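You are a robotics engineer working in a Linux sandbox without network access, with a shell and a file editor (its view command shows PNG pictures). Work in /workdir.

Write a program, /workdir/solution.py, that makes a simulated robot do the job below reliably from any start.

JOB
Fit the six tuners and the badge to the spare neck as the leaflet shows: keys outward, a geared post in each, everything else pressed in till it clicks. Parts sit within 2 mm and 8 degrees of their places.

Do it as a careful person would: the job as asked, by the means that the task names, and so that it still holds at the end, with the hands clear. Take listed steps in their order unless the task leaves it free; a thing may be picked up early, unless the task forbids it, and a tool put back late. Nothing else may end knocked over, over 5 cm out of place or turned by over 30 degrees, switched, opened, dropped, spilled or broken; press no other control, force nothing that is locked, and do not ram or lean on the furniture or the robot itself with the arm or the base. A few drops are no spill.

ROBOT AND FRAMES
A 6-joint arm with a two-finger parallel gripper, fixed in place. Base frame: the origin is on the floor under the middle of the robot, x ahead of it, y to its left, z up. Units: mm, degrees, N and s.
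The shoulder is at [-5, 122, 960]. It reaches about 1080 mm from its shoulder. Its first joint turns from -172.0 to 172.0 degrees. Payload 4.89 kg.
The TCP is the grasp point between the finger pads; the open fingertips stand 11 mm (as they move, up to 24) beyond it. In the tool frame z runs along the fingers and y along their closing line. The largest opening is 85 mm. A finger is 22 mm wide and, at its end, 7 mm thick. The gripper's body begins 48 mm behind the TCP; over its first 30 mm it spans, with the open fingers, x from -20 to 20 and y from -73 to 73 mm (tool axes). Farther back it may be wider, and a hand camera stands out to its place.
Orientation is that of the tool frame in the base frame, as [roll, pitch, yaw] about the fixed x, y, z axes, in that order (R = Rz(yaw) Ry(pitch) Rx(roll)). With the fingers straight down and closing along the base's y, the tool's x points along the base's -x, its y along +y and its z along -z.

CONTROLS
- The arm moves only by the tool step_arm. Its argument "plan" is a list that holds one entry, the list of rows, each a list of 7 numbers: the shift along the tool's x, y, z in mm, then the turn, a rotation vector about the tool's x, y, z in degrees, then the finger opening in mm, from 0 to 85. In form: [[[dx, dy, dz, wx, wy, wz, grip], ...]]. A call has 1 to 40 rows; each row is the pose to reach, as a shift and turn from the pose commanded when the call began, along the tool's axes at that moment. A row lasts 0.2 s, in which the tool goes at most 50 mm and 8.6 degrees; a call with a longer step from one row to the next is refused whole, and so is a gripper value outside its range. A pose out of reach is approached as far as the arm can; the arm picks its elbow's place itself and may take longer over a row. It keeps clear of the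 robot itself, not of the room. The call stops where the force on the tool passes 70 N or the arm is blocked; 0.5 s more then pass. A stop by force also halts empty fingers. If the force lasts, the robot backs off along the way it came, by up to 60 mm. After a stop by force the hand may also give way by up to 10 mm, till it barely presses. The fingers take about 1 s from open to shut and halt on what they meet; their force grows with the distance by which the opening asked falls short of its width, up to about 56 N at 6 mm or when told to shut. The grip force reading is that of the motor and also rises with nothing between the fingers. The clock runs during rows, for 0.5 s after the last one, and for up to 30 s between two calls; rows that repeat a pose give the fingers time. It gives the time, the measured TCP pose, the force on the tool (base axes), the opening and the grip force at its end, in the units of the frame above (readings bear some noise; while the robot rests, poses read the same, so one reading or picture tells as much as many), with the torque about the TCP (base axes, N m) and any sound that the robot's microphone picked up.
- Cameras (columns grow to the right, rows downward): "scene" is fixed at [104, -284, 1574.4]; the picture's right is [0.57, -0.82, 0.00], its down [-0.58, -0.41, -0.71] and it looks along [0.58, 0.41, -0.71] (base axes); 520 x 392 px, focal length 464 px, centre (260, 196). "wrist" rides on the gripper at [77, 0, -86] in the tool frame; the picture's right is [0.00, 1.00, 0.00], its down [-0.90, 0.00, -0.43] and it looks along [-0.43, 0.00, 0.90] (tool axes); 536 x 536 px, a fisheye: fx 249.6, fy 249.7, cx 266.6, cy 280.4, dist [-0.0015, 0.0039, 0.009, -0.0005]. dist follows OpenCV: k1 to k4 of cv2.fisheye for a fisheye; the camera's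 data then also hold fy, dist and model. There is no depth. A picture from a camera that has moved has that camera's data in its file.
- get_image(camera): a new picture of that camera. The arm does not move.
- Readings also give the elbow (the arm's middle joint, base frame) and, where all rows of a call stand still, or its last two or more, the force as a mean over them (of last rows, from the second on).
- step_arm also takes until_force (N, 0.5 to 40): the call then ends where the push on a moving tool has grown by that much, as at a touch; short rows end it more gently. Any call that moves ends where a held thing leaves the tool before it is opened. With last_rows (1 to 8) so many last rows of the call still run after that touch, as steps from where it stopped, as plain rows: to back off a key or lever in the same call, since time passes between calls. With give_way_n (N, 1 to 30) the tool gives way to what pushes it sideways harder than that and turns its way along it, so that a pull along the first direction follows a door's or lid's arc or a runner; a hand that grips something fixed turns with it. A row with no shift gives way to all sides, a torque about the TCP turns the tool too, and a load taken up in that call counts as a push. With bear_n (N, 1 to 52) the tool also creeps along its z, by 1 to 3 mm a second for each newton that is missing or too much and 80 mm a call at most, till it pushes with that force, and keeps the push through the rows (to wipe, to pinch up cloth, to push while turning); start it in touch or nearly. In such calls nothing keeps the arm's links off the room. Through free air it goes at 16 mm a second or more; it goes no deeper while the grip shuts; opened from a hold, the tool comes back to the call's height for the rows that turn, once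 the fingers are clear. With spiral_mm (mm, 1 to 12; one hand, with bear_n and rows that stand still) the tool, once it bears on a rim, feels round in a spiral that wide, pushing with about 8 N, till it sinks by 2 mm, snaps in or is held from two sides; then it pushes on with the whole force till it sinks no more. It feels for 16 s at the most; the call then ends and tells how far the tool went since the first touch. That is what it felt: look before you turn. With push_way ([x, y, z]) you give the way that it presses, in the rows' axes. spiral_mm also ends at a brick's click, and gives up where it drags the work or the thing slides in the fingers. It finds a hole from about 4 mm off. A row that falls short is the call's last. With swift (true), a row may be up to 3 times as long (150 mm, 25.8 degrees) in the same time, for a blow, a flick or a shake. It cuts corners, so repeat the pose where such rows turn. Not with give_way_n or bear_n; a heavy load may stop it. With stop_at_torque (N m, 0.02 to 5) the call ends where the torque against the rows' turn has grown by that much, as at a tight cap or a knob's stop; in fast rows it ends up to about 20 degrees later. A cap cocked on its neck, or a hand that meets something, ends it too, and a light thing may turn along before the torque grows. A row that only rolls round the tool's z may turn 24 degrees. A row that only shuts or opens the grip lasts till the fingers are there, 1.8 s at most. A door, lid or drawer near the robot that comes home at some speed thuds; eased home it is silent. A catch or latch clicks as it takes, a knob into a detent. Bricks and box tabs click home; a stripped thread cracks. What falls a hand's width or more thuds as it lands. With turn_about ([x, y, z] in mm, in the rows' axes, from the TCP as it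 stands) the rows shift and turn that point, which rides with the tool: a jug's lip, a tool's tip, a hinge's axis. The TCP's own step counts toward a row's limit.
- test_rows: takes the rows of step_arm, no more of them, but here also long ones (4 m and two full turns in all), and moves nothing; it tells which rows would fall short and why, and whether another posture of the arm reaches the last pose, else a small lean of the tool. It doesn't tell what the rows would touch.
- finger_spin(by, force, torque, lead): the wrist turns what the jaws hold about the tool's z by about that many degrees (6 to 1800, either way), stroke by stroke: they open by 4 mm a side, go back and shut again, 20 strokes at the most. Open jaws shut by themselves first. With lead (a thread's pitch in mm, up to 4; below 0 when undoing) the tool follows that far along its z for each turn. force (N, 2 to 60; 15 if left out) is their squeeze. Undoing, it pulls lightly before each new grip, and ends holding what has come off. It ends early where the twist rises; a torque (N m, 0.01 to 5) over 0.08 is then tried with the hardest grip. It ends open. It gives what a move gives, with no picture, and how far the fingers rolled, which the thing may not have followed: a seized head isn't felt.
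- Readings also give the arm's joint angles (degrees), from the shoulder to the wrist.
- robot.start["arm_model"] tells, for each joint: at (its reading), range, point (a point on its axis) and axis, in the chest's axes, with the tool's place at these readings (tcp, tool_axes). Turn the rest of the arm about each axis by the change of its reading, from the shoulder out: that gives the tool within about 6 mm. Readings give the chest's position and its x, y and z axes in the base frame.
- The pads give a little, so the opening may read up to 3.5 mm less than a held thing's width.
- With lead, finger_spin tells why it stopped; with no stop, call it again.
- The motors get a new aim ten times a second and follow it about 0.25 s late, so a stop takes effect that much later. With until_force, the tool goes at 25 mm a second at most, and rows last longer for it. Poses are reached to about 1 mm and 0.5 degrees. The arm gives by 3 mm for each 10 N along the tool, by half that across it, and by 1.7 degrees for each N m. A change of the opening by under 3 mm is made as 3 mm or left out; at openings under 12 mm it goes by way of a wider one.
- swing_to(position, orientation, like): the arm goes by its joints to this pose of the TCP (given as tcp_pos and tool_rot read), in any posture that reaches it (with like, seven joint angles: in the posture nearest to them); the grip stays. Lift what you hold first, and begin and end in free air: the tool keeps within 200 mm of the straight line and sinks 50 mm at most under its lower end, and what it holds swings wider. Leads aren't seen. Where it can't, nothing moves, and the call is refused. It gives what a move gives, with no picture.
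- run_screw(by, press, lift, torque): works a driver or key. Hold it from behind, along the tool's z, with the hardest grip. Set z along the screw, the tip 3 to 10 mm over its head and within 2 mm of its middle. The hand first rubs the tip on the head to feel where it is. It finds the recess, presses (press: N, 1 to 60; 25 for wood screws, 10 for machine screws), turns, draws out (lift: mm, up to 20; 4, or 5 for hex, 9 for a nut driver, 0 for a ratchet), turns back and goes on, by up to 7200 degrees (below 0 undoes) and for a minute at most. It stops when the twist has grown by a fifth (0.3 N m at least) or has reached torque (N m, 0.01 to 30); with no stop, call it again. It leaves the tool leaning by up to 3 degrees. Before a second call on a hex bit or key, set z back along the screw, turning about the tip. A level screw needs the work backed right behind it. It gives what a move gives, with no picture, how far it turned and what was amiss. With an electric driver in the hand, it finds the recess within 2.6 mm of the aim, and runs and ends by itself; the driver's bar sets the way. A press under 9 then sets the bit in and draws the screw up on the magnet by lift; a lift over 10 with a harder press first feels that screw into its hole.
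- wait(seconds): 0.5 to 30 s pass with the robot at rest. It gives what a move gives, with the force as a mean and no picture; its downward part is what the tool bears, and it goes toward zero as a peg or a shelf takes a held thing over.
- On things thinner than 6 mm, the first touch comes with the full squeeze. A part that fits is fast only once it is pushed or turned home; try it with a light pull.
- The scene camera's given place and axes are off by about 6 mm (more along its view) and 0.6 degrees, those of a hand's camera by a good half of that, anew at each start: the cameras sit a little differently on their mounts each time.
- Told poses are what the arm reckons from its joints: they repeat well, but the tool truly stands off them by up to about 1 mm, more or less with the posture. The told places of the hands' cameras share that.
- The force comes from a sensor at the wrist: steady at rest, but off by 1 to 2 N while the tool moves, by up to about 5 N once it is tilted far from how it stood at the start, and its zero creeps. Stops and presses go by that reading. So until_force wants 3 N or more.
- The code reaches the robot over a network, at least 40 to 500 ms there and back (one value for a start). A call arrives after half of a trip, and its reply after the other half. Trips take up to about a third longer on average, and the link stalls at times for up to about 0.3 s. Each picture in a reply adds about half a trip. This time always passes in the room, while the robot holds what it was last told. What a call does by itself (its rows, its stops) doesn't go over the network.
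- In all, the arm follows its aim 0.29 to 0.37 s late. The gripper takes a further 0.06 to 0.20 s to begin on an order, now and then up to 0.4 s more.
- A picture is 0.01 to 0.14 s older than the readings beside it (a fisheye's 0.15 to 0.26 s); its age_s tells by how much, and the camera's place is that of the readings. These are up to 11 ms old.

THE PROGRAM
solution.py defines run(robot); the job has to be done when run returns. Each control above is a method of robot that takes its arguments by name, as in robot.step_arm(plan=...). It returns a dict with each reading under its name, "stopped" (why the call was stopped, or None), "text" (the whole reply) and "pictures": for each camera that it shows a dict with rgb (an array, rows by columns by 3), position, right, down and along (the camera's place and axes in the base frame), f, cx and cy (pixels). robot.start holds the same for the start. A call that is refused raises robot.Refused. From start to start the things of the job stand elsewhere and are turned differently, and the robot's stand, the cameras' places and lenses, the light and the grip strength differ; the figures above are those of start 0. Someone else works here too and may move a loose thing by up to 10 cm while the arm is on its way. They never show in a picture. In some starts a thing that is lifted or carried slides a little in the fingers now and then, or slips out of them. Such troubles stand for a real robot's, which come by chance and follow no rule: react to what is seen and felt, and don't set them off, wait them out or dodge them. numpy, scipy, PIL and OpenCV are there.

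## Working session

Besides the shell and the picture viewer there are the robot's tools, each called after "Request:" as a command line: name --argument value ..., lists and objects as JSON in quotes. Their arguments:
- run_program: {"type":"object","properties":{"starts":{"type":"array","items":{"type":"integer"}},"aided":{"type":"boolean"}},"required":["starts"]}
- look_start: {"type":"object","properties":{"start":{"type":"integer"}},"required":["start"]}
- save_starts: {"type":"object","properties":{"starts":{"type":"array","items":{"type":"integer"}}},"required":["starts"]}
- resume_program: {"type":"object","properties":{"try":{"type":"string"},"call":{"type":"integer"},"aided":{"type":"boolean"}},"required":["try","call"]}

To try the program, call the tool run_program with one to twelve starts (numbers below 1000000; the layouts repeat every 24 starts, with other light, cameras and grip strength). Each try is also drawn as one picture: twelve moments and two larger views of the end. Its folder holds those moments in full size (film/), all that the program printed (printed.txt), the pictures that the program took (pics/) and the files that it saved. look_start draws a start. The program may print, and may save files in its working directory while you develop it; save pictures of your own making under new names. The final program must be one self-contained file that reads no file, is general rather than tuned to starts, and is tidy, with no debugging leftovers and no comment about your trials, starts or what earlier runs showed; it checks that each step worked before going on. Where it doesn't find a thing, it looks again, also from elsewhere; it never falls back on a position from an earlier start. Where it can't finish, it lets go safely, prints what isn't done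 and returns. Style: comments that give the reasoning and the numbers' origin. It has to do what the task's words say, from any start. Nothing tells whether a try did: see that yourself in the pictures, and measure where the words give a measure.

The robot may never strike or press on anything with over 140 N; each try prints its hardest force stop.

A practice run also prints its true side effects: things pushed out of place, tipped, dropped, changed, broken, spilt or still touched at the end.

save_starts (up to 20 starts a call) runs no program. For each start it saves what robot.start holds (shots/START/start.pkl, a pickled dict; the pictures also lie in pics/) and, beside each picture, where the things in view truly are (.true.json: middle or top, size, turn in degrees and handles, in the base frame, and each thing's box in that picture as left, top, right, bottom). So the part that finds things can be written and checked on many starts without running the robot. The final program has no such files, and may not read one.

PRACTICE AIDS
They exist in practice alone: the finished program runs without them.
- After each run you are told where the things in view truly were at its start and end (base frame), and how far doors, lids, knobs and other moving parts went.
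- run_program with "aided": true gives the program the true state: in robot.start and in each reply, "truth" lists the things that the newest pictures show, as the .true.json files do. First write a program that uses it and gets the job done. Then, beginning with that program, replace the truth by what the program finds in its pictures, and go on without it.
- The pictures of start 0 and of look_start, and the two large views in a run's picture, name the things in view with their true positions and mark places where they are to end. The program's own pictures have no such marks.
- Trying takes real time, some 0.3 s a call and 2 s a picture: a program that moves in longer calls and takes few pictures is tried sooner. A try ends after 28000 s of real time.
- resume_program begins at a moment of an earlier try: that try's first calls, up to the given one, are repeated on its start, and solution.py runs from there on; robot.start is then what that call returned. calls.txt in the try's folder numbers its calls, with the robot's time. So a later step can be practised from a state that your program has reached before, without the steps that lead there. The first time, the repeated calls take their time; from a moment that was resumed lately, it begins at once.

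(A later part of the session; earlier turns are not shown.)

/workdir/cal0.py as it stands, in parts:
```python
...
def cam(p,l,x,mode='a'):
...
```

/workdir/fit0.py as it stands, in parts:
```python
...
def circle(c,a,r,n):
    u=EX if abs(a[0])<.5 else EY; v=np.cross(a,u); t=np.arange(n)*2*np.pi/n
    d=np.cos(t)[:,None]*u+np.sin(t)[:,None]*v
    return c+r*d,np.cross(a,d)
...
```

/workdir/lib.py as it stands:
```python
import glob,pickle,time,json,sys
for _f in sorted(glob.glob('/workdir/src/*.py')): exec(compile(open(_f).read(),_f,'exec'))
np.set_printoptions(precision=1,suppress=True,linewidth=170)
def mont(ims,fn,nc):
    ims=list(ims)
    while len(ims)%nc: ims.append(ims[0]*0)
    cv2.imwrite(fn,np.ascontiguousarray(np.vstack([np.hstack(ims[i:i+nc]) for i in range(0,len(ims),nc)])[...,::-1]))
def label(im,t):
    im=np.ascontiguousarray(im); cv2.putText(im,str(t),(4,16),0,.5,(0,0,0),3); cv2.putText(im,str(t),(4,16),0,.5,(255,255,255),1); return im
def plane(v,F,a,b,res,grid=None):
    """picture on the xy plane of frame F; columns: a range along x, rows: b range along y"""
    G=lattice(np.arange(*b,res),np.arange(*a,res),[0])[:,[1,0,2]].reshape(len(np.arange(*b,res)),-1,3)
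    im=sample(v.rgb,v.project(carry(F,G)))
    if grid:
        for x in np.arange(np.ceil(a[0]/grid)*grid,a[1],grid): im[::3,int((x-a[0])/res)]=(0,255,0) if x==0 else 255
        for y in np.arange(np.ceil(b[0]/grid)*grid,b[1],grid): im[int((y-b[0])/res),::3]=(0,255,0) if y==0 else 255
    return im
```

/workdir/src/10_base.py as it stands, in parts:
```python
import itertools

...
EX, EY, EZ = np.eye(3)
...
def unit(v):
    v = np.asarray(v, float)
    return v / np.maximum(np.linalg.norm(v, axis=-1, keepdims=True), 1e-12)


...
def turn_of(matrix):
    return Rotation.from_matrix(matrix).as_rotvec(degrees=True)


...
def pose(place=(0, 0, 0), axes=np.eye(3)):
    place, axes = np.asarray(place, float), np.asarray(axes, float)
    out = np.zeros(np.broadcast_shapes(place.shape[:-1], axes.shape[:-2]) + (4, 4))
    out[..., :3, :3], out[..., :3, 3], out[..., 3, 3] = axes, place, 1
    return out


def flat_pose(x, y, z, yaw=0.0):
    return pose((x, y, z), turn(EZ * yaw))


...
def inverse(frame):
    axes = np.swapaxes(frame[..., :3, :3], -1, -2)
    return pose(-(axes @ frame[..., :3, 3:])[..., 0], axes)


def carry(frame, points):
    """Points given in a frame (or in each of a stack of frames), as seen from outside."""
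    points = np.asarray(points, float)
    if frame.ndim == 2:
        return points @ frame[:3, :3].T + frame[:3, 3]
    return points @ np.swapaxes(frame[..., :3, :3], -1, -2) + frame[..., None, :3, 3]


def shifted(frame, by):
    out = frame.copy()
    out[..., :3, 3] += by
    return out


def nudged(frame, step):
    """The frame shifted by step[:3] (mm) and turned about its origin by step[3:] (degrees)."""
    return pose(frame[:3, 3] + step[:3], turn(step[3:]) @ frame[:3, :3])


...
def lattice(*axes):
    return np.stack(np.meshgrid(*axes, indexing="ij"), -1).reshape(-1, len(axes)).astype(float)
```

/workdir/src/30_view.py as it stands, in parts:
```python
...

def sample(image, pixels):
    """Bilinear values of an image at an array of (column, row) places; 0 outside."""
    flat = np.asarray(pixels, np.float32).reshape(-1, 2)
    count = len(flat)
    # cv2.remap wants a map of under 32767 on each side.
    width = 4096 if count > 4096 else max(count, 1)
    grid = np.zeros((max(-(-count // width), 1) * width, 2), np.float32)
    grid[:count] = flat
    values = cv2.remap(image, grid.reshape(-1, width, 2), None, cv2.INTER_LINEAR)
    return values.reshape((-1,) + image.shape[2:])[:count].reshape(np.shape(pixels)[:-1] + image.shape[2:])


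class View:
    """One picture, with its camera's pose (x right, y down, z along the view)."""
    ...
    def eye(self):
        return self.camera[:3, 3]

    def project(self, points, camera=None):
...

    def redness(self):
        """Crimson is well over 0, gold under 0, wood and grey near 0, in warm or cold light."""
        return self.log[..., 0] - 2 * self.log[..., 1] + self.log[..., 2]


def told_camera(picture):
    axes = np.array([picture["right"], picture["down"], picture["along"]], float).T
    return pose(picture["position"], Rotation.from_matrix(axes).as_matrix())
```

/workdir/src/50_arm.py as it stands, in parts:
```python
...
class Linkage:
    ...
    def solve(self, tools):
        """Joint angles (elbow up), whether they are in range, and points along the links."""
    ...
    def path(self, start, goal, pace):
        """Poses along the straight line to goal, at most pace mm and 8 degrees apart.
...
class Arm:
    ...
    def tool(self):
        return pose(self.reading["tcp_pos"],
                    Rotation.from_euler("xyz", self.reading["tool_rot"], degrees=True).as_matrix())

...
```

View /workdir/start0/pics/000_scene.png

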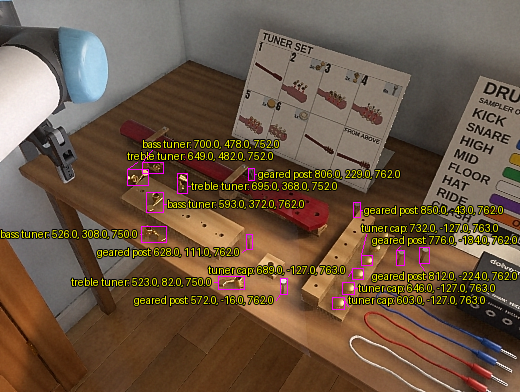

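View /workdir/v/a.png

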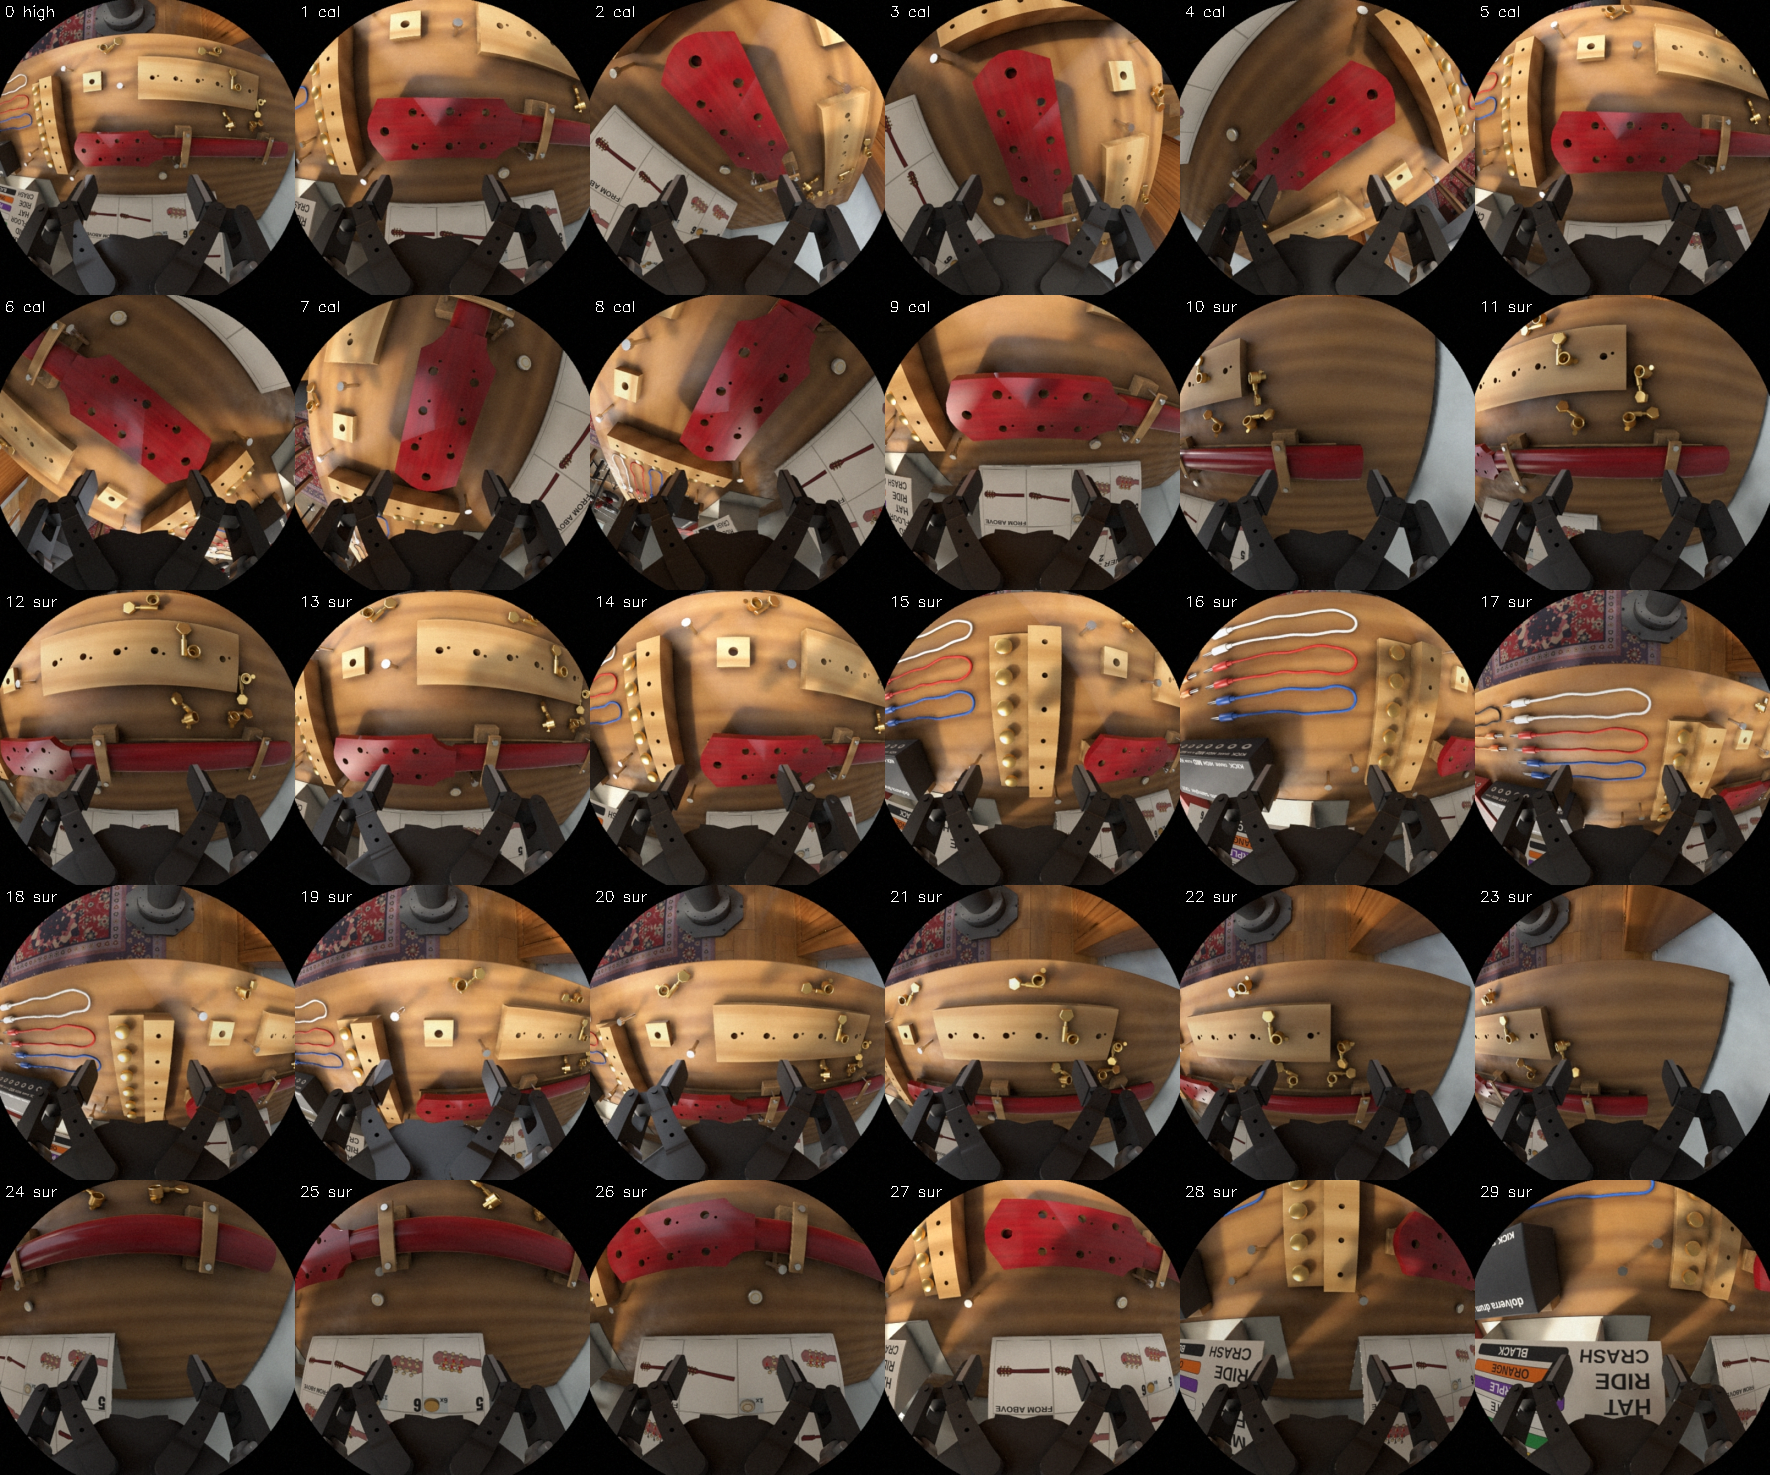

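```bash
cd /workdir; cat > /tmp/a.py <<'E'
import sys; sys.path.insert(0,'/workdir')
from lib import *
for f in ('005','006','007'):
    L=pickle.load(open(f'runs/{f}_start0/log.pkl','rb')); print(f,[x[0] for x in L], len(L[0]))
L=pickle.load(open('runs/005_start0/log.pkl','rb'))
mt=np.load('mount0a.npy')
from cal0 import cam
ims=[]
P={'cap':None,'badge':None,'post':None}
for n,r,l in L:
    k=n.split('_')[0]
    if k in P:
        v=View(cam(r['pictures']['wrist'],l,mt))
        c=min([t['centre'] for t in r['truth'] if k in t['name']],key=lambda c:np.linalg.norm(v.project(np.array(c))-[266,250]))
        uv=v.project(np.array(c)); h=45 if k!='post' else 60; s=260/(2*h)
        ims.append(label(cv2.warpAffine(v.rgb,np.array([[s,0,130-s*uv[0]],[0,s,130-s*uv[1]]]),(260,260),flags=cv2.INTER_CUBIC),n))
mont(ims,'v/a.png',6)
E
python3 /tmp/a.py
```

```text
005 ['b21_-85_42', 'b21_-45_42', 'b21_0_42', 'b21_45_42', 'b21_85_42', 'b21_-120_12', 'b21_-60_12', 'b21_0_12', 'b21_60_12', 'b21_120_12', 'tray_-85_42', 'tray_-45_42', 'tray_0_42', 'tray_45_42', 'tray_85_42', 'tray_-120_12', 'tray_-60_12', 'tray_0_12', 'tray_60_12', 'tray_120_12', 't21_-60_42', 't21_0_42', 't21_60_42', 't21_-120_12', 't21_-60_12', 't21_0_12', 't21_60_12', 't21_120_12', 'b21low_0_62', 'b21low2_-15_62', 't21low_0_62', 'postlow_0_62', 'postlow2_10_55', 'caplow_0_62', 'cap_0_40', 'badge_-70_10', 'badge_0_10', 'badge_70_10', 'head_0_0', 'head_0_0', 'head_90_0', 'head_140_0', 'head_60_20', 'head_0_25', 'head_-60_20', 'head_-90_0', 'head_-150_0'] 3
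006 ['g85', 'g50', 'g30', 'g22', 'g13', 'g6', 'g0', 'pre', 'grip', 'held', 'hover', 'down', 'down', 'bear', 'after'] 3
007 ['ppre', 'pheld', 'phover', 'pdown', 'pafter', 'cpre', 'cheld', 'chover', 'cdown', 'cbear', 'cafter', 'bpre', 'bheld', 'bhover', 'bdown', 'bbear', 'bafter'] 3Traceback (most recent call last):
  File "/tmp/a.py", line 14, in <module>
    c=min([t['centre'] for t in r['truth'] if k in t['name']],key=lambda c:np.linalg.norm(v.project(np.array(c))-[266,250]))
ValueError: min() iterable argument is empty
```

View /workdir/v/a.png

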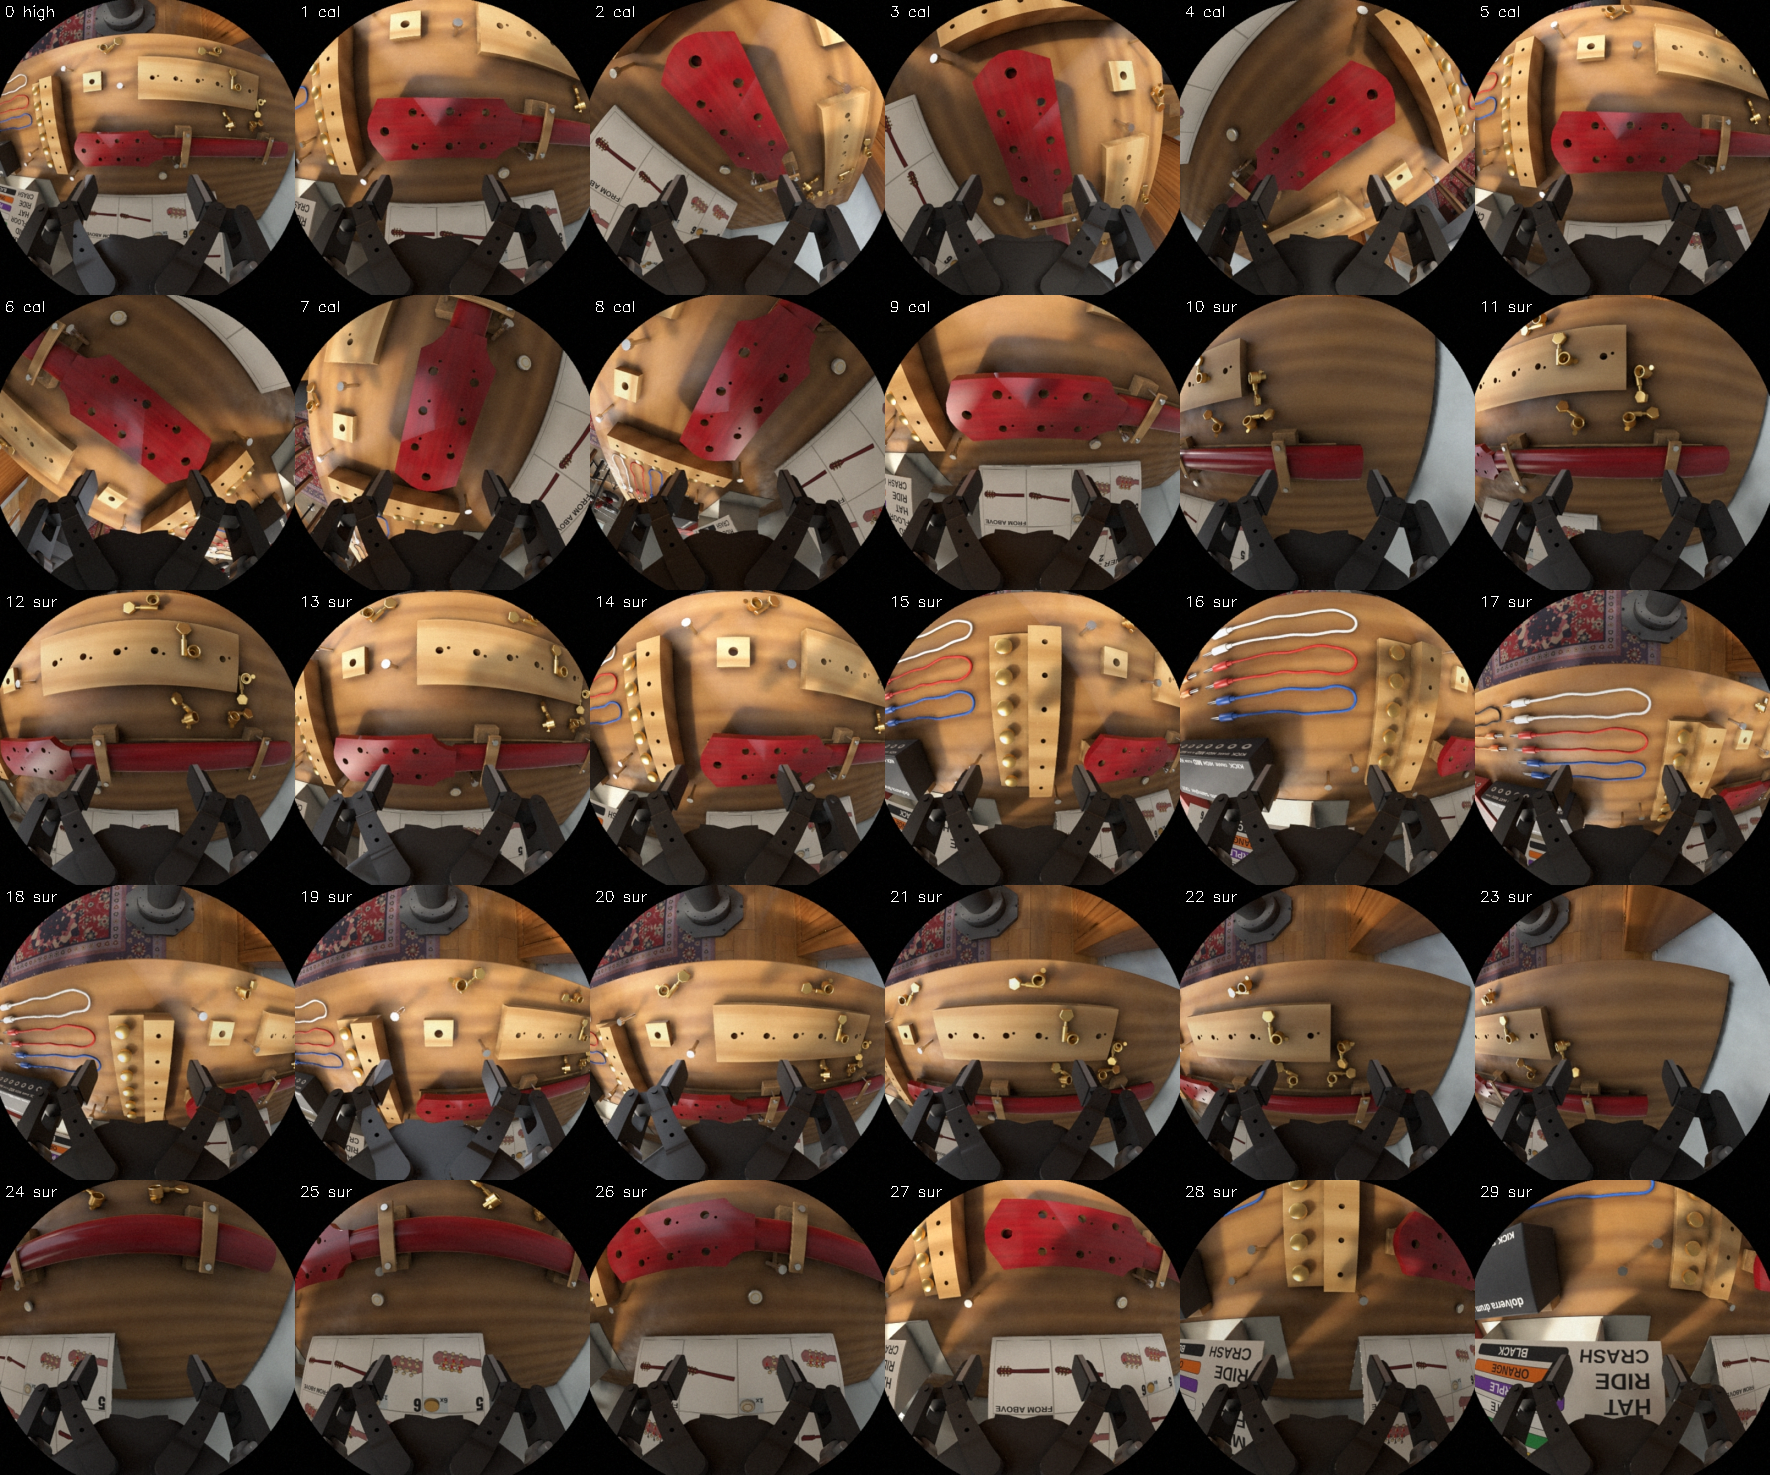

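```bash
cd /workdir; cat > /tmp/a.py <<'E'
import sys; sys.path.insert(0,'/workdir')
from lib import *
L=pickle.load(open('runs/005_start0/log.pkl','rb'))
mt=np.load('mount0a.npy')
from cal0 import cam
ims=[]
def crop(v,uv,h,n):
    s=260/(2*h); ims.append(label(cv2.warpAffine(v.rgb,np.array([[s,0,130-s*uv[0]],[0,s,130-s*uv[1]]]),(260,260),flags=cv2.INTER_CUBIC),n))
tr=sum([r['truth'] for n,r,l in L],[])
print({(t['name'],tuple(t['size'])) for t in tr})
print({tuple(t['centre']) for t in tr if 'badge' in t['name']})
for n,r,l in L:
    for k in ('cap','badge','post'):
      if n.startswith(k):
        v=View(cam(r['pictures']['wrist'],l,mt))
        cs=[t['centre'] for t in tr if k in t['name'] and t['size'][0]<30]
        if not cs: continue
        c=min(cs,key=lambda c:np.linalg.norm(v.eye+v.camera[:3,2]*120-c))
        crop(v,v.project(np.array(c)),40 if k!='post' else 60,n)
for n,r,l in pickle.load(open('runs/007_start0/log.pkl','rb')):
    if n[1:] in ('held','hover','after'): crop(View(r['pictures']['wrist']),(266,325),70,n)
mont(ims,'v/a.png',6)
E
python3 /tmp/a.py
```

```text
{('bass tuner', (38.0, 52.0, 25.0)), ('tuner cap', (22.0, 22.0, 8.0)), ('treble tuner', (38.0, 52.0, 25.0)), ('geared post', (13.0, 13.0, 45.0))}
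set()
```

View /workdir/v/a.png

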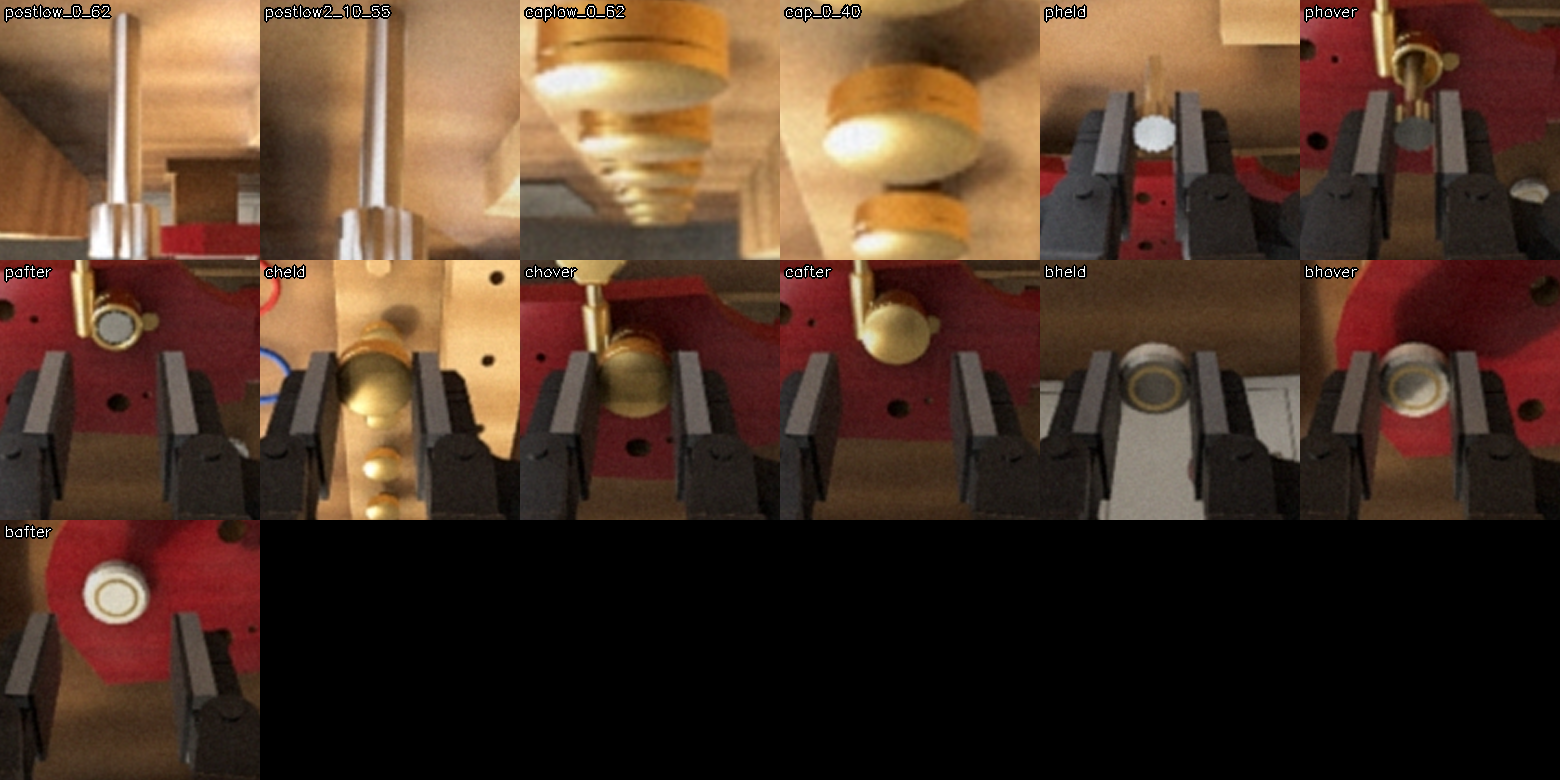

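```bash
cd /workdir; cat > src/20_shapes.py <<'E'


# ---------------------------------------------------------------- shapes

class Solid:
    """A disc (section: radius) or convex polygon (section: corners), drawn out along a frame's z."""

    def __init__(self, section, low, high, frame=np.eye(4)):
        self.low, self.high, self.frame, self.back = low, high, frame, inverse(frame)
        self.round = np.isscalar(section)
        if self.round:
            self.radius = section
        else:
            corners = np.array(section, float)
            hull = ConvexHull(corners)
            self.corners, self.planes = corners[hull.vertices], hull.equations

    def distance(self, points):
        """Signed distance, never too large."""
        p = carry(self.back, points)
        side = (np.hypot(p[..., 0], p[..., 1]) - self.radius if self.round
                else (p[..., :2] @ self.planes[:, :2].T + self.planes[:, 2]).max(-1))
        end = np.maximum(self.low - p[..., 2], p[..., 2] - self.high)
        return np.where((side > 0) & (end > 0), np.hypot(side, end), np.maximum(side, end))

    def hides(self, points, eye, skin=0.2):
        """Whether the lines from the points to the eye pass through it, deeper than the skin."""
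        p = carry(self.back, points)
        ray = carry(self.back, eye) - p + 1e-7
        a, b = (self.low + skin - p[:, 2]) / ray[:, 2], (self.high - skin - p[:, 2]) / ray[:, 2]
        enter, leave = np.maximum(np.minimum(a, b), 0), np.minimum(np.maximum(a, b), 1)
        if self.round:
            square = (ray[:, :2] ** 2).sum(1)
            middle = -(p[:, :2] * ray[:, :2]).sum(1) / square
            half = middle ** 2 - ((p[:, :2] ** 2).sum(1) - (self.radius - skin) ** 2) / square
            half = np.sqrt(np.maximum(half, 0))
            return np.maximum(enter, middle - half) < np.minimum(leave, middle + half)
        rate = ray[:, :2] @ self.planes[:, :2].T
        cross = -(p[:, :2] @ self.planes[:, :2].T + self.planes[:, 2] + skin) / rate
        return (np.maximum(enter, np.where(rate < 0, cross, 0).max(1))
                < np.minimum(leave, np.where(rate > 0, cross, 1).min(1)))

    def rim(self, spacing):
        """Points round the section, with their tangents."""
        if self.round:
            around = np.linspace(0, 2 * np.pi, max(int(6.3 * self.radius / spacing), 8), endpoint=False)
            spokes = np.c_[np.cos(around), np.sin(around), 0 * around]
            return self.radius * spokes, np.cross(EZ, spokes)
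        corners = np.c_[self.corners, np.zeros(len(self.corners))]
        sides = [line(a, b, spacing) for a, b in zip(corners, np.roll(corners, -1, 0))]
        return [np.vstack(column) for column in zip(*sides)]

    def edges(self, eye, spacing):
        """Points on its edges and, if it is round, on its outline from the eye, with tangents."""
        points, tangents = self.rim(spacing)
        pieces = [(points + EZ * z, tangents) for z in {self.low, self.high}]
        if self.high > self.low:
            if self.round:
                x, y, _ = carry(self.back, eye)
                off = np.arccos(min(self.radius / max(np.hypot(x, y), 1e-9), 1))
                sides = np.arctan2(y, x) + np.array([off, -off])
                feet = self.radius * np.c_[np.cos(sides), np.sin(sides)]
            else:
                feet = self.corners
            pieces += [line((*foot, self.low), (*foot, self.high), spacing) for foot in feet]
        points, tangents = (np.vstack(column) for column in zip(*pieces))
        return carry(self.frame, points), tangents @ self.frame[:3, :3].T

    def surface(self, spacing):
        """Points all over it, the corners among them."""
        rim = self.rim(spacing)[0]
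        if not self.round:
            rim = np.vstack([rim, np.c_[self.corners, np.zeros(len(self.corners))]])
        levels = np.linspace(self.low, self.high, int(np.ceil((self.high - self.low) / spacing)) + 1)
        spans = [np.arange(a + spacing * 0.7, b, spacing) for a, b in zip(rim.min(0)[:2], rim.max(0)[:2])]
        ends = carry(self.frame, lattice(*spans, [self.low, self.high]))
        return np.vstack([carry(self.frame, rim + EZ * z) for z in levels] + [ends[self.distance(ends) < 0.01]])


def line(start, end, spacing):
    start, end = np.array(start, float), np.array(end, float)
    count = max(round(np.linalg.norm(end - start) / spacing), 1)
    share = (np.arange(count)[:, None] + 0.5) / count
    return start + share * (end - start), np.tile(unit(end - start), (count, 1))


def rod(radius, low, high, x=0.0, y=0.0):
    return Solid(radius, low, high, pose((x, y, 0)))


def ring(radius, z, x=0.0, y=0.0):
    return rod(radius, z, z, x, y)


def box(xs, ys, zs):
    return Solid(lattice(xs, ys), *zs)


def side_profile(corners, low, high):
    """A polygon in (y, z), drawn out along x."""
    return Solid(corners, low, high, pose(axes=np.array([EY, EZ, EX]).T))


def mirrored(corners):
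    return [(side * x, y) for x, y in corners for side in (1, -1)]


class Shape:
    """Solids, and rings that mark holes or inlays in their faces. Unseen solids only take up room."""

    def __init__(self, solids, rings=(), spacing=1.6, unseen=()):
        self.drawn, self.solids = [*solids, *rings], [*solids, *unseen]
        self.spacing = spacing

    def distance(self, points):
        return np.min([solid.distance(points) for solid in self.solids], 0)

    def hides(self, points, eye):
        return np.any([solid.hides(points, eye) for solid in self.solids], 0)

    def outline(self, eye):
        """Points on the edges that an eye at this place sees, with their tangents."""
        points, tangents = (np.vstack(column) for column in
                            zip(*(solid.edges(eye, self.spacing) for solid in self.drawn)))
        shown = ~self.hides(points, eye) & (abs((tangents * unit(eye - points)).sum(1)) < 0.95)
        return points[shown], tangents[shown]

    @functools.cached_property
    def surface(self):
        points = np.vstack([solid.surface(1.5 * self.spacing) for solid in self.solids])
        return points[self.distance(points) > -0.01]

    @functools.cached_property
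    def hull(self):
        return self.surface[ConvexHull(self.surface).vertices]

    @functools.cached_property
    def bounds(self):
        return np.array([self.hull.min(0), self.hull.max(0)])

    @property
    def middle(self):
        return self.bounds.mean(0)


def fingertip(opening):
    """How far the tips stand beyond the TCP: they swing on links 57.5 mm long."""
    return np.sqrt(57.5 ** 2 - (opening / 2 - 5.7) ** 2) - 33


@functools.cache
def hand(opening):
    """The gripper and camera in the tool frame: the given sizes, and outlines taken from pictures."""
    gap, tip = opening / 2, fingertip(opening)
    fingers, links = [], []
    for side in (1, -1):
        def profile(corners, half):
            return side_profile([(side * y, z) for y, z in corners], -half, half)

        fingers += [profile(lattice([gap, gap + 7], [tip - 38, tip]), 11),
                    profile([(gap + 7, tip - 3), (gap + 13, tip - 8), (gap + 15, tip - 38), (gap + 7, tip - 38)], 7.5)]
        links += [profile([(gap, tip - 38), (gap + 15, tip - 30), (gap + 32, tip - 45), (gap + 30, tip - 58),
                           (gap, tip - 50)], 14),
                  profile([(gap + 2, tip - 41), (gap + 16, tip - 44), (min(gap + 36, 73), tip - 58), (73, -66),
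                           (70, -85), (4, -85), (4, -60)], 20)]
    body = [box((-20, 20), (-38, 38), (-80, -48)), rod(43, -200, -75), box((-56, -28), (-28, 28), (-150, -78)),
            box((30, 104), (-22, 22), (-135, -90)), box((62, 104), (-22, 22), (-90, -77))]
    return Shape(fingers, spacing=2.0), Shape(links, spacing=4.0), Shape(body, spacing=7.0)
E
sed -i 's/^import itertools/import functools\nimport itertools/' src/10_base.py
cat > /tmp/a.py <<'E'
import sys; sys.path.insert(0,'/workdir')
from lib import *
L=pickle.load(open('runs/006_start0/log.pkl','rb'))
mt=np.load('mount0a.npy')
from cal0 import cam
ims=[]
for n,r,l in L:
    if n in ('g85','g30','g13'):
        v=View(cam(r['pictures']['wrist'],l,mt)); T=pose(l['tcp_pos'],Rotation.from_euler('xyz',l['tool_rot'],degrees=True).as_matrix())
        im=(255*(v.rgb/255)**.55).astype(np.uint8).copy(); eye=carry(inverse(T),v.eye); H=hand(round(l['grip_width']))
        for sh,c in zip(H[:2]+(Shape(H[2].solids[:2]),),((0,255,0),(0,255,255),(255,0,255))):
            P=Shape(sh.solids,spacing=1.5).outline(eye)[0]; P=P[~H[1].hides(P,eye)&~H[0].hides(P,eye)]
            for q in v.project(carry(T,P)): cv2.circle(im,(int(q[0]),int(q[1])),0,c,-1)
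        ims.append(im[270:])
print([fingertip(w) for w in (85,50,30,22,13,0)],[len(s.surface) for s in hand(30)])
mont(ims,'v/a.png',3)
E
python3 /tmp/a.py
```

```text
[np.float64(11.181557238286658), np.float64(21.164194815394424), np.float64(23.74292907490765), np.float64(24.255218102807014), np.float64(24.494434513263975), np.float64(24.216780755299403)] [1176, 1198, 833]
```

View /workdir/v/a.png

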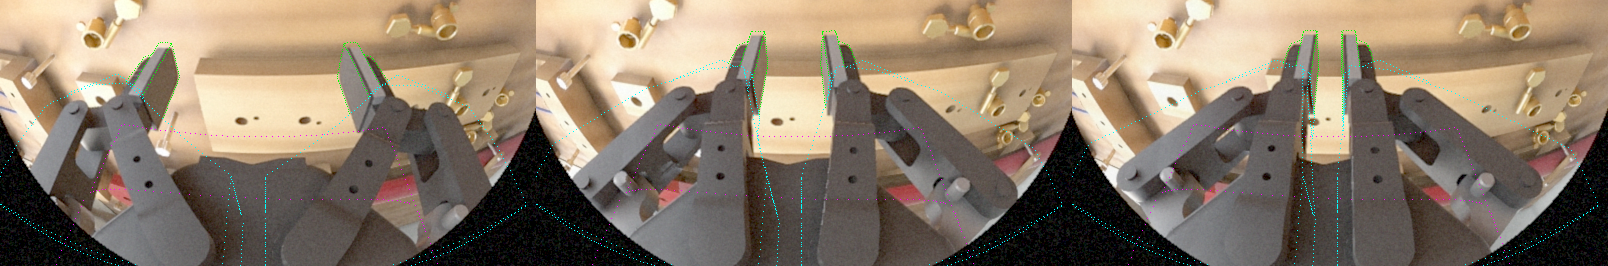

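```bash
cd /workdir; python3 - <<'E'
s=open('src/30_view.py').read()
a=s.index('    def redness'); 
s=s[:a]+'''    @functools.cached_property
    def usable(self):
        """1 where the picture shows the room, 0 behind the hand and outside the lens's circle."""
        mask = np.zeros(self.rgb.shape[:2], np.uint8)
        rows, columns = mask.shape
        mask[3:-3, 3:-3] = 1
        if self.tool is not None:
            mask *= np.hypot(*(np.indices(mask.shape).T - (rows / 2, columns / 2)).T) < 0.53 * rows
            fingers, links, body = hand(round(self.opening))
            for solid in fingers.solids + links.solids + body.solids[:1]:
                pixels = self.project(carry(self.tool, solid.surface(8.0)))
                cv2.fillConvexPoly(mask, cv2.convexHull(np.rint(pixels).astype(np.int32)), 0)
        return cv2.erode(mask, np.ones((5, 5), np.uint8))

    def shows(self, points):
        return sample(self.usable, self.project(points)) > 0

    @functools.cached_property
    def edges(self):
        """Per pixel, the squared contrast as a vector at twice the angle of the edge's normal."""
        x, y = (cv2.Sobel(self.log, -1, *way, ksize=1) / 2 for way in ((1, 0), (0, 1)))
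        return np.dstack([(x * x - y * y).sum(2), 2 * (x * y).sum(2)])

    @functools.cached_property
    def layers(self):
        """How clearly an edge runs each of WAYS ways, in bytes. Clutter that runs all ways cancels."""
        size = np.hypot(self.edges[..., 0], self.edges[..., 1]) + 1e-9
        ways = np.arange(WAYS) * 2 * np.pi / WAYS
        along = np.maximum(self.edges @ np.float32([np.cos(ways), np.sin(ways)]) / size[..., None], 0) ** 2
        layers = cv2.dilate(along * (size / (size + FAINT ** 2) * self.usable)[..., None], np.ones((3, 3)))
        layers -= 0.7 * cv2.blur(layers.mean(2), (9, 9))[..., None]
        return np.uint8(np.clip(100 + 150 * layers, 0, 255))

'''+s[a:]
s=s.replace('''def sample(''','''WAYS = 8
FAINT = 0.08  # log contrast per pixel that counts as half an edge; grain and noise give about 0.03


def sample(''',1)
open('src/30_view.py','w').write(s)
E
cat > src/40_matching.py <<'E'


# ---------------------------------------------------------------- matching shapes to pictures
# Polished brass and chrome mirror the room, so colours tell little. Their edges stay put.

def spread(count):
    """Evenly spread directions (a Fibonacci spiral on the sphere)."""
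    z = 1 - (2 * np.arange(count) + 1) / count
    around = np.arange(count) * np.pi * (3 - 5 ** 0.5)
    return np.c_[np.sqrt(1 - z * z) * np.cos(around), np.sqrt(1 - z * z) * np.sin(around), z]


SIGHTS = spread(600)


@functools.cache
def sketch(shape, sight):
    """A fixed number of outline points and tangents, as seen from one of SIGHTS."""
    points, tangents = shape.outline(shape.middle + 250 * SIGHTS[sight])
    return np.hstack([points, tangents])[np.linspace(0, len(points) - 1, 110).astype(int)]


def normals_in(view, points, tangents):
    pixels = view.project(points)
    along = unit(view.project(points + 0.05 * tangents) - pixels)
    return pixels, along[..., ::-1] * (1, -1)


def search(shape, frames, views, reach, step=1.3):
    """Score each frame at all level shifts up to reach. Returns (score, frame) for each.

    A picture is laid out on the level plane through the shape, where a shift of the shape is
    nearly a shift of its outline. So one outline serves for all shifts.
    """
    cells = int(np.ceil(reach / step))
    span = 2 * cells + 1
    total = np.zeros((len(frames), span, span), np.float32)
    level = carry(frames, shape.middle[None])[:, 0, 2].mean()
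    for view in views:
        toward = carry(inverse(frames), view.eye[None])[:, 0] - shape.middle
        drawn = np.array([sketch(shape, sight) for sight in (toward @ SIGHTS.T).argmax(1)])
        points = carry(frames, drawn[..., :3])
        normals = normals_in(view, points, drawn[..., 3:] @ np.swapaxes(frames[:, :3, :3], 1, 2))[1]
        ways = np.rint(np.arctan2(normals[..., 1], normals[..., 0]) * WAYS / np.pi).astype(int) % WAYS
        rays = points - view.eye
        spots = view.eye[:2] + rays[..., :2] * (level - view.eye[2]) / np.minimum(rays[..., 2:], -30)
        spots = np.rint(spots / step).astype(int)
        low, high = spots.min((0, 1)), spots.max((0, 1))
        xs, ys = (np.arange(a - cells, b + cells + 1) * step for a, b in zip(low, high))
        pixels = view.project(lattice(xs, ys, [level])).reshape(len(xs), len(ys), 2)
        pixels = np.clip(pixels, 0, np.array(view.rgb.shape[1::-1]) - 1)
        plane = np.ascontiguousarray(np.moveaxis(sample(view.layers, pixels), 2, 0))
        windows = np.lib.stride_tricks.sliding_window_view(plane, (span, span), (1, 2))
        spots -= low
        for k in range(0, len(frames), 100):
            batch = slice(k, k + 100)
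            total[batch] += windows[ways[batch], spots[batch, :, 0], spots[batch, :, 1]].sum(1, dtype=np.uint16)
    total = total.reshape(len(frames), -1)
    shifts = (np.c_[np.unravel_index(total.argmax(1), (span, span))] - cells) * step
    scores = (total.max(1) / (len(views) * drawn.shape[1]) - 100) / 150
    return scores, shifted(frames, np.c_[shifts, np.zeros(len(frames))])


def measure(shape, frame, view, reach, hiders):
    """Look for an edge within reach pixels across each outline point that should be in sight.

    Returns the points, how their pixels move across the edge per mm, the edges' offsets in
    pixels, and the edges' strengths from 0 to 1.
    """
    points, tangents = shape.outline(carry(inverse(frame), view.eye))
    points, tangents = carry(frame, points), tangents @ frame[:3, :3].T
    shown = view.shows(points)
    for other, place in hiders:
        back = inverse(place)
        shown &= ~other.hides(carry(back, points), carry(back, view.eye))
    points = points[shown]
    pixels, normals = normals_in(view, points, tangents[shown])
    rates = ((view.project(points[:, None] + 0.1 * np.eye(3)) - pixels[:, None]) * normals[:, None]).sum(2) * 10
    steps = np.arange(-np.ceil(reach) - 1, np.ceil(reach) + 1.5)
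    edges = sample(view.edges, pixels[:, None] + steps[:, None] * normals[:, None])
    double = np.c_[normals[:, 0] ** 2 - normals[:, 1] ** 2, 2 * normals.prod(1)]
    contrast = np.sqrt(np.maximum((edges * double[:, None]).sum(2), 0))
    before, here, after = contrast[:, :-2], contrast[:, 1:-1], contrast[:, 2:]
    offsets = steps[1:-1] + np.clip((after - before) / np.maximum(2 * (2 * here - before - after), 1e-6), -0.5, 0.5)
    strengths = ((here >= before) & (here > after)) * here ** 2 / (here ** 2 + FAINT ** 2)
    best = np.arange(len(points)), (strengths * np.exp(-(offsets / reach) ** 2)).argmax(1)
    return points, rates, offsets[best], strengths[best]


def refine(shape, frame, views, reaches=(3, 3, 2, 2, 1.5), hiders=(), slack=(5, 5, 5, 10, 10, 10), axes=np.eye(3)):
    """Draw the shape's outline onto the edges by Gauss-Newton steps. Returns (score, frame).

    slack is how far the first guess may be off, in mm and degrees along and about these axes.
    The score is the share of the outline that lies on edges.
    """
    both = np.kron(np.eye(2), axes)
    prior = both @ np.diag(1 / np.square(slack, dtype=float)) @ both.T
    frame, moved = frame @ pose(shape.middle), np.zeros(6)
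    for reach in (*reaches, None):
        found = [measure(shape, frame @ pose(-shape.middle), view, reach or 1.5, hiders) for view in views]
        points, rates, offsets, strengths = (np.concatenate(column) for column in zip(*found))
        if reach is None:
            score = (strengths / (1 + offsets ** 4)).sum() / (len(points) + 10)
            return score, frame @ pose(-shape.middle)
        slopes = np.c_[rates, np.radians(np.cross(points - frame[:3, 3], rates))]
        weighted = slopes.T * strengths / (1 + (offsets / (0.5 * reach)) ** 2)
        step = np.linalg.solve(weighted @ slopes + prior, weighted @ offsets - prior @ moved)
        frame, moved = nudged(frame, step), moved + step
E
cat > /tmp/a.py <<'E'
import sys; sys.path.insert(0,'/workdir')
from lib import *
from scipy.optimize import least_squares
np.set_printoptions(precision=2)
H=pickle.load(open('H.pkl','rb'))
BORES=lattice([-22,22],[-44,0,44]); 
HOLES=Shape([],[ring(5.2,0,x,y) for x,y in BORES]+[ring(6.5,0,0,-83)]+[ring(2,0,x-4*np.sign(x),y+12) for x,y in BORES],spacing=1.3)
HOLES.solids=[box((-40,40),(-90,60),(-10,-5))]
marks=np.c_[np.vstack([BORES,[0,-83]]),np.zeros(7)]
out={}
for s in range(12):
    t0=time.time()
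    st=pickle.load(open(f'shots/{s}/start.pkl','rb')); T0=pose(st['tcp_pos'],Rotation.from_euler('xyz',st['tool_rot'],degrees=True).as_matrix())
    mount=inverse(T0)@told_camera(st['pictures']['wrist'])
    L=pickle.load(open(f'runs/008_start{s}/log.pkl','rb'))
    V=[View(p,T@mount,T,w) for n,p,T,w,tr in L if n=='cal']
    px=[];sc=[]
    for v in V:
        a,F=search(HOLES,np.array([flat_pose(*H[s][:2],789,H[s][2]+d) for d in np.arange(-5,5.1,1)]),[v],20)
        b,F=refine(HOLES,F[a.argmax()],[v]); px.append(v.project(carry(F,marks))); sc.append((a.max(),b))
    F0=F
    def f(x): return np.concatenate([(v.project(carry(nudged(F0,x[6:]),marks),v.tool@nudged(mount,x[:6]))-p)[v.shows(carry(F0,marks))].ravel() for v,p in zip(V,px)])
    r=least_squares(f,np.zeros(12),loss='soft_l1',f_scale=.3); F=nudged(F0,r.x[6:]); M=nudged(mount,r.x[:6])
    print(s,np.min(sc,0),'mount',r.x[:6],'head',F[:3,3],turn_of(F[:3,:3]),'rms %.2f'%r.fun.std(),'t %.1f'%(time.time()-t0))
    out[s]=(M,F)
    if s<3:
        V=[View(p,T@M,T,w) for n,p,T,w,tr in L if n=='cal']
        for rg in HOLES.drawn[::3]:
            best=[]
            for R in np.arange(-1,1.1,.25)+rg.radius:
                sh=Shape([],[Solid(R,0,0,rg.frame)],spacing=1); sh.solids=[Solid(R,-3,-2,rg.frame)]
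                b,G=refine(sh,F,V,slack=(2,2,2,.01,.01,.01)); best.append((b,R,*carry(inverse(F)@G,rg.frame[:3,3])))
            print('   ',np.array(max(best)))
pickle.dump(out,open('MF.pkl','wb'))
E
python3 /tmp/a.py
```

```text
0 [0.57 0.56] mount [-1.6   2.26 -0.8  -0.5   0.22 -0.12] head [765.32  99.51 789.09] [-0.13  0.23  0.09] rms 0.25 t 1.0
    [  0.8    4.7  -22.07 -44.21   0.05]
    [  0.75   4.7   22.11 -44.26  -0.05]
    [  0.85   6.    -0.03 -83.23   0.08]
    [  0.75   1.5  -18.18  55.98   0.29]
    [ 0.63  1.5  17.96 56.01  0.38]
1 [0.15 0.15] mount [ -2.24   4.4  -48.5    0.7    0.53   4.63] head [674.57 251.44 838.53] [ 0.03  0.55 -4.27] rms 16.73 t 1.1
    [  0.05   4.2  -23.12 -45.12  -1.74]
    [  0.37   4.95  21.16 -44.29  -0.75]
    [  0.09   5.5   -0.35 -83.18  -3.14]
    [  0.04   2.25 -17.5   55.55  -0.27]
    [ 0.03  1.5  16.97 56.53 -0.37]
2 [0.52 0.53] mount [ 0.5  -3.21 -3.17 -0.22  0.29 -0.47] head [764.91 150.16 788.52] [-0.03  0.04  0.15] rms 0.28 t 1.0
    [  0.7    4.7  -22.22 -44.06   0.03]
    [  0.8    4.45  21.75 -44.25   0.06]
    [  0.78   6.    -0.21 -83.16   0.11]
    [  0.78   1.5  -18.27  55.98   0.28]
    [ 0.62  1.75 17.85 56.08 -0.11]
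3 [0.54 0.4 ] mount [-4.3   4.31  1.76  0.04  0.29  0.37] head [814.86 150.43 788.28] [-0.18 -0.13 -0.27] rms 0.51 t 1.0
4 [0.59 0.5 ] mount [-0.44 -0.18  0.37  0.08 -0.02 -0.62] head [764.14 199.89 788.67] [-0.04  0.22  0.28] rms 0.34 t 0.9
5 [0.58 0.55] mount [ 0.37 -2.8   1.25 -0.38  0.19 -0.46] head [665.17 199.84 788.78] [0.04 0.12 0.23] rms 0.30 t 0.8
6 [0.53 0.45] mount [-0.96  0.19  0.12 -0.88 -0.38 -0.67] head [765.28 250.16 788.76] [0.07 0.2  0.45] rms 0.36 t 0.9
7 [0.54 0.52] mount [ 1.48  1.19  2.51 -0.19 -0.06 -0.56] head [765.09 249.28 788.41] [-0.25 -0.08  0.42] rms 0.42 t 0.9
8 [0.54 0.48] mount [-2.52 -2.18  0.45 -0.   -0.45 -0.5 ] head [ 611.86 -328.45  788.51] [  0.01   0.33 -44.65] rms 0.30 t 0.8
9 [0.48 0.55] mount [ 2.15  6.37  2.84  0.09  0.17 -0.55] head [815.12 149.99 788.49] [-0.09  0.11  0.56] rms 0.29 t 0.7
10 [0.58 0.6 ] mount [ 2.59  0.59  0.45  0.03  0.09 -0.1 ] head [815.14 100.27 788.74] [0.04 0.11 0.09] rms 0.29 t 0.7
11 [0.59 0.55] mount [-1.29  1.47 -2.13  0.27 -0.18 -0.06] head [664.93 249.75 789.26] [0.02 0.11 0.33] rms 0.25 t 0.7
```

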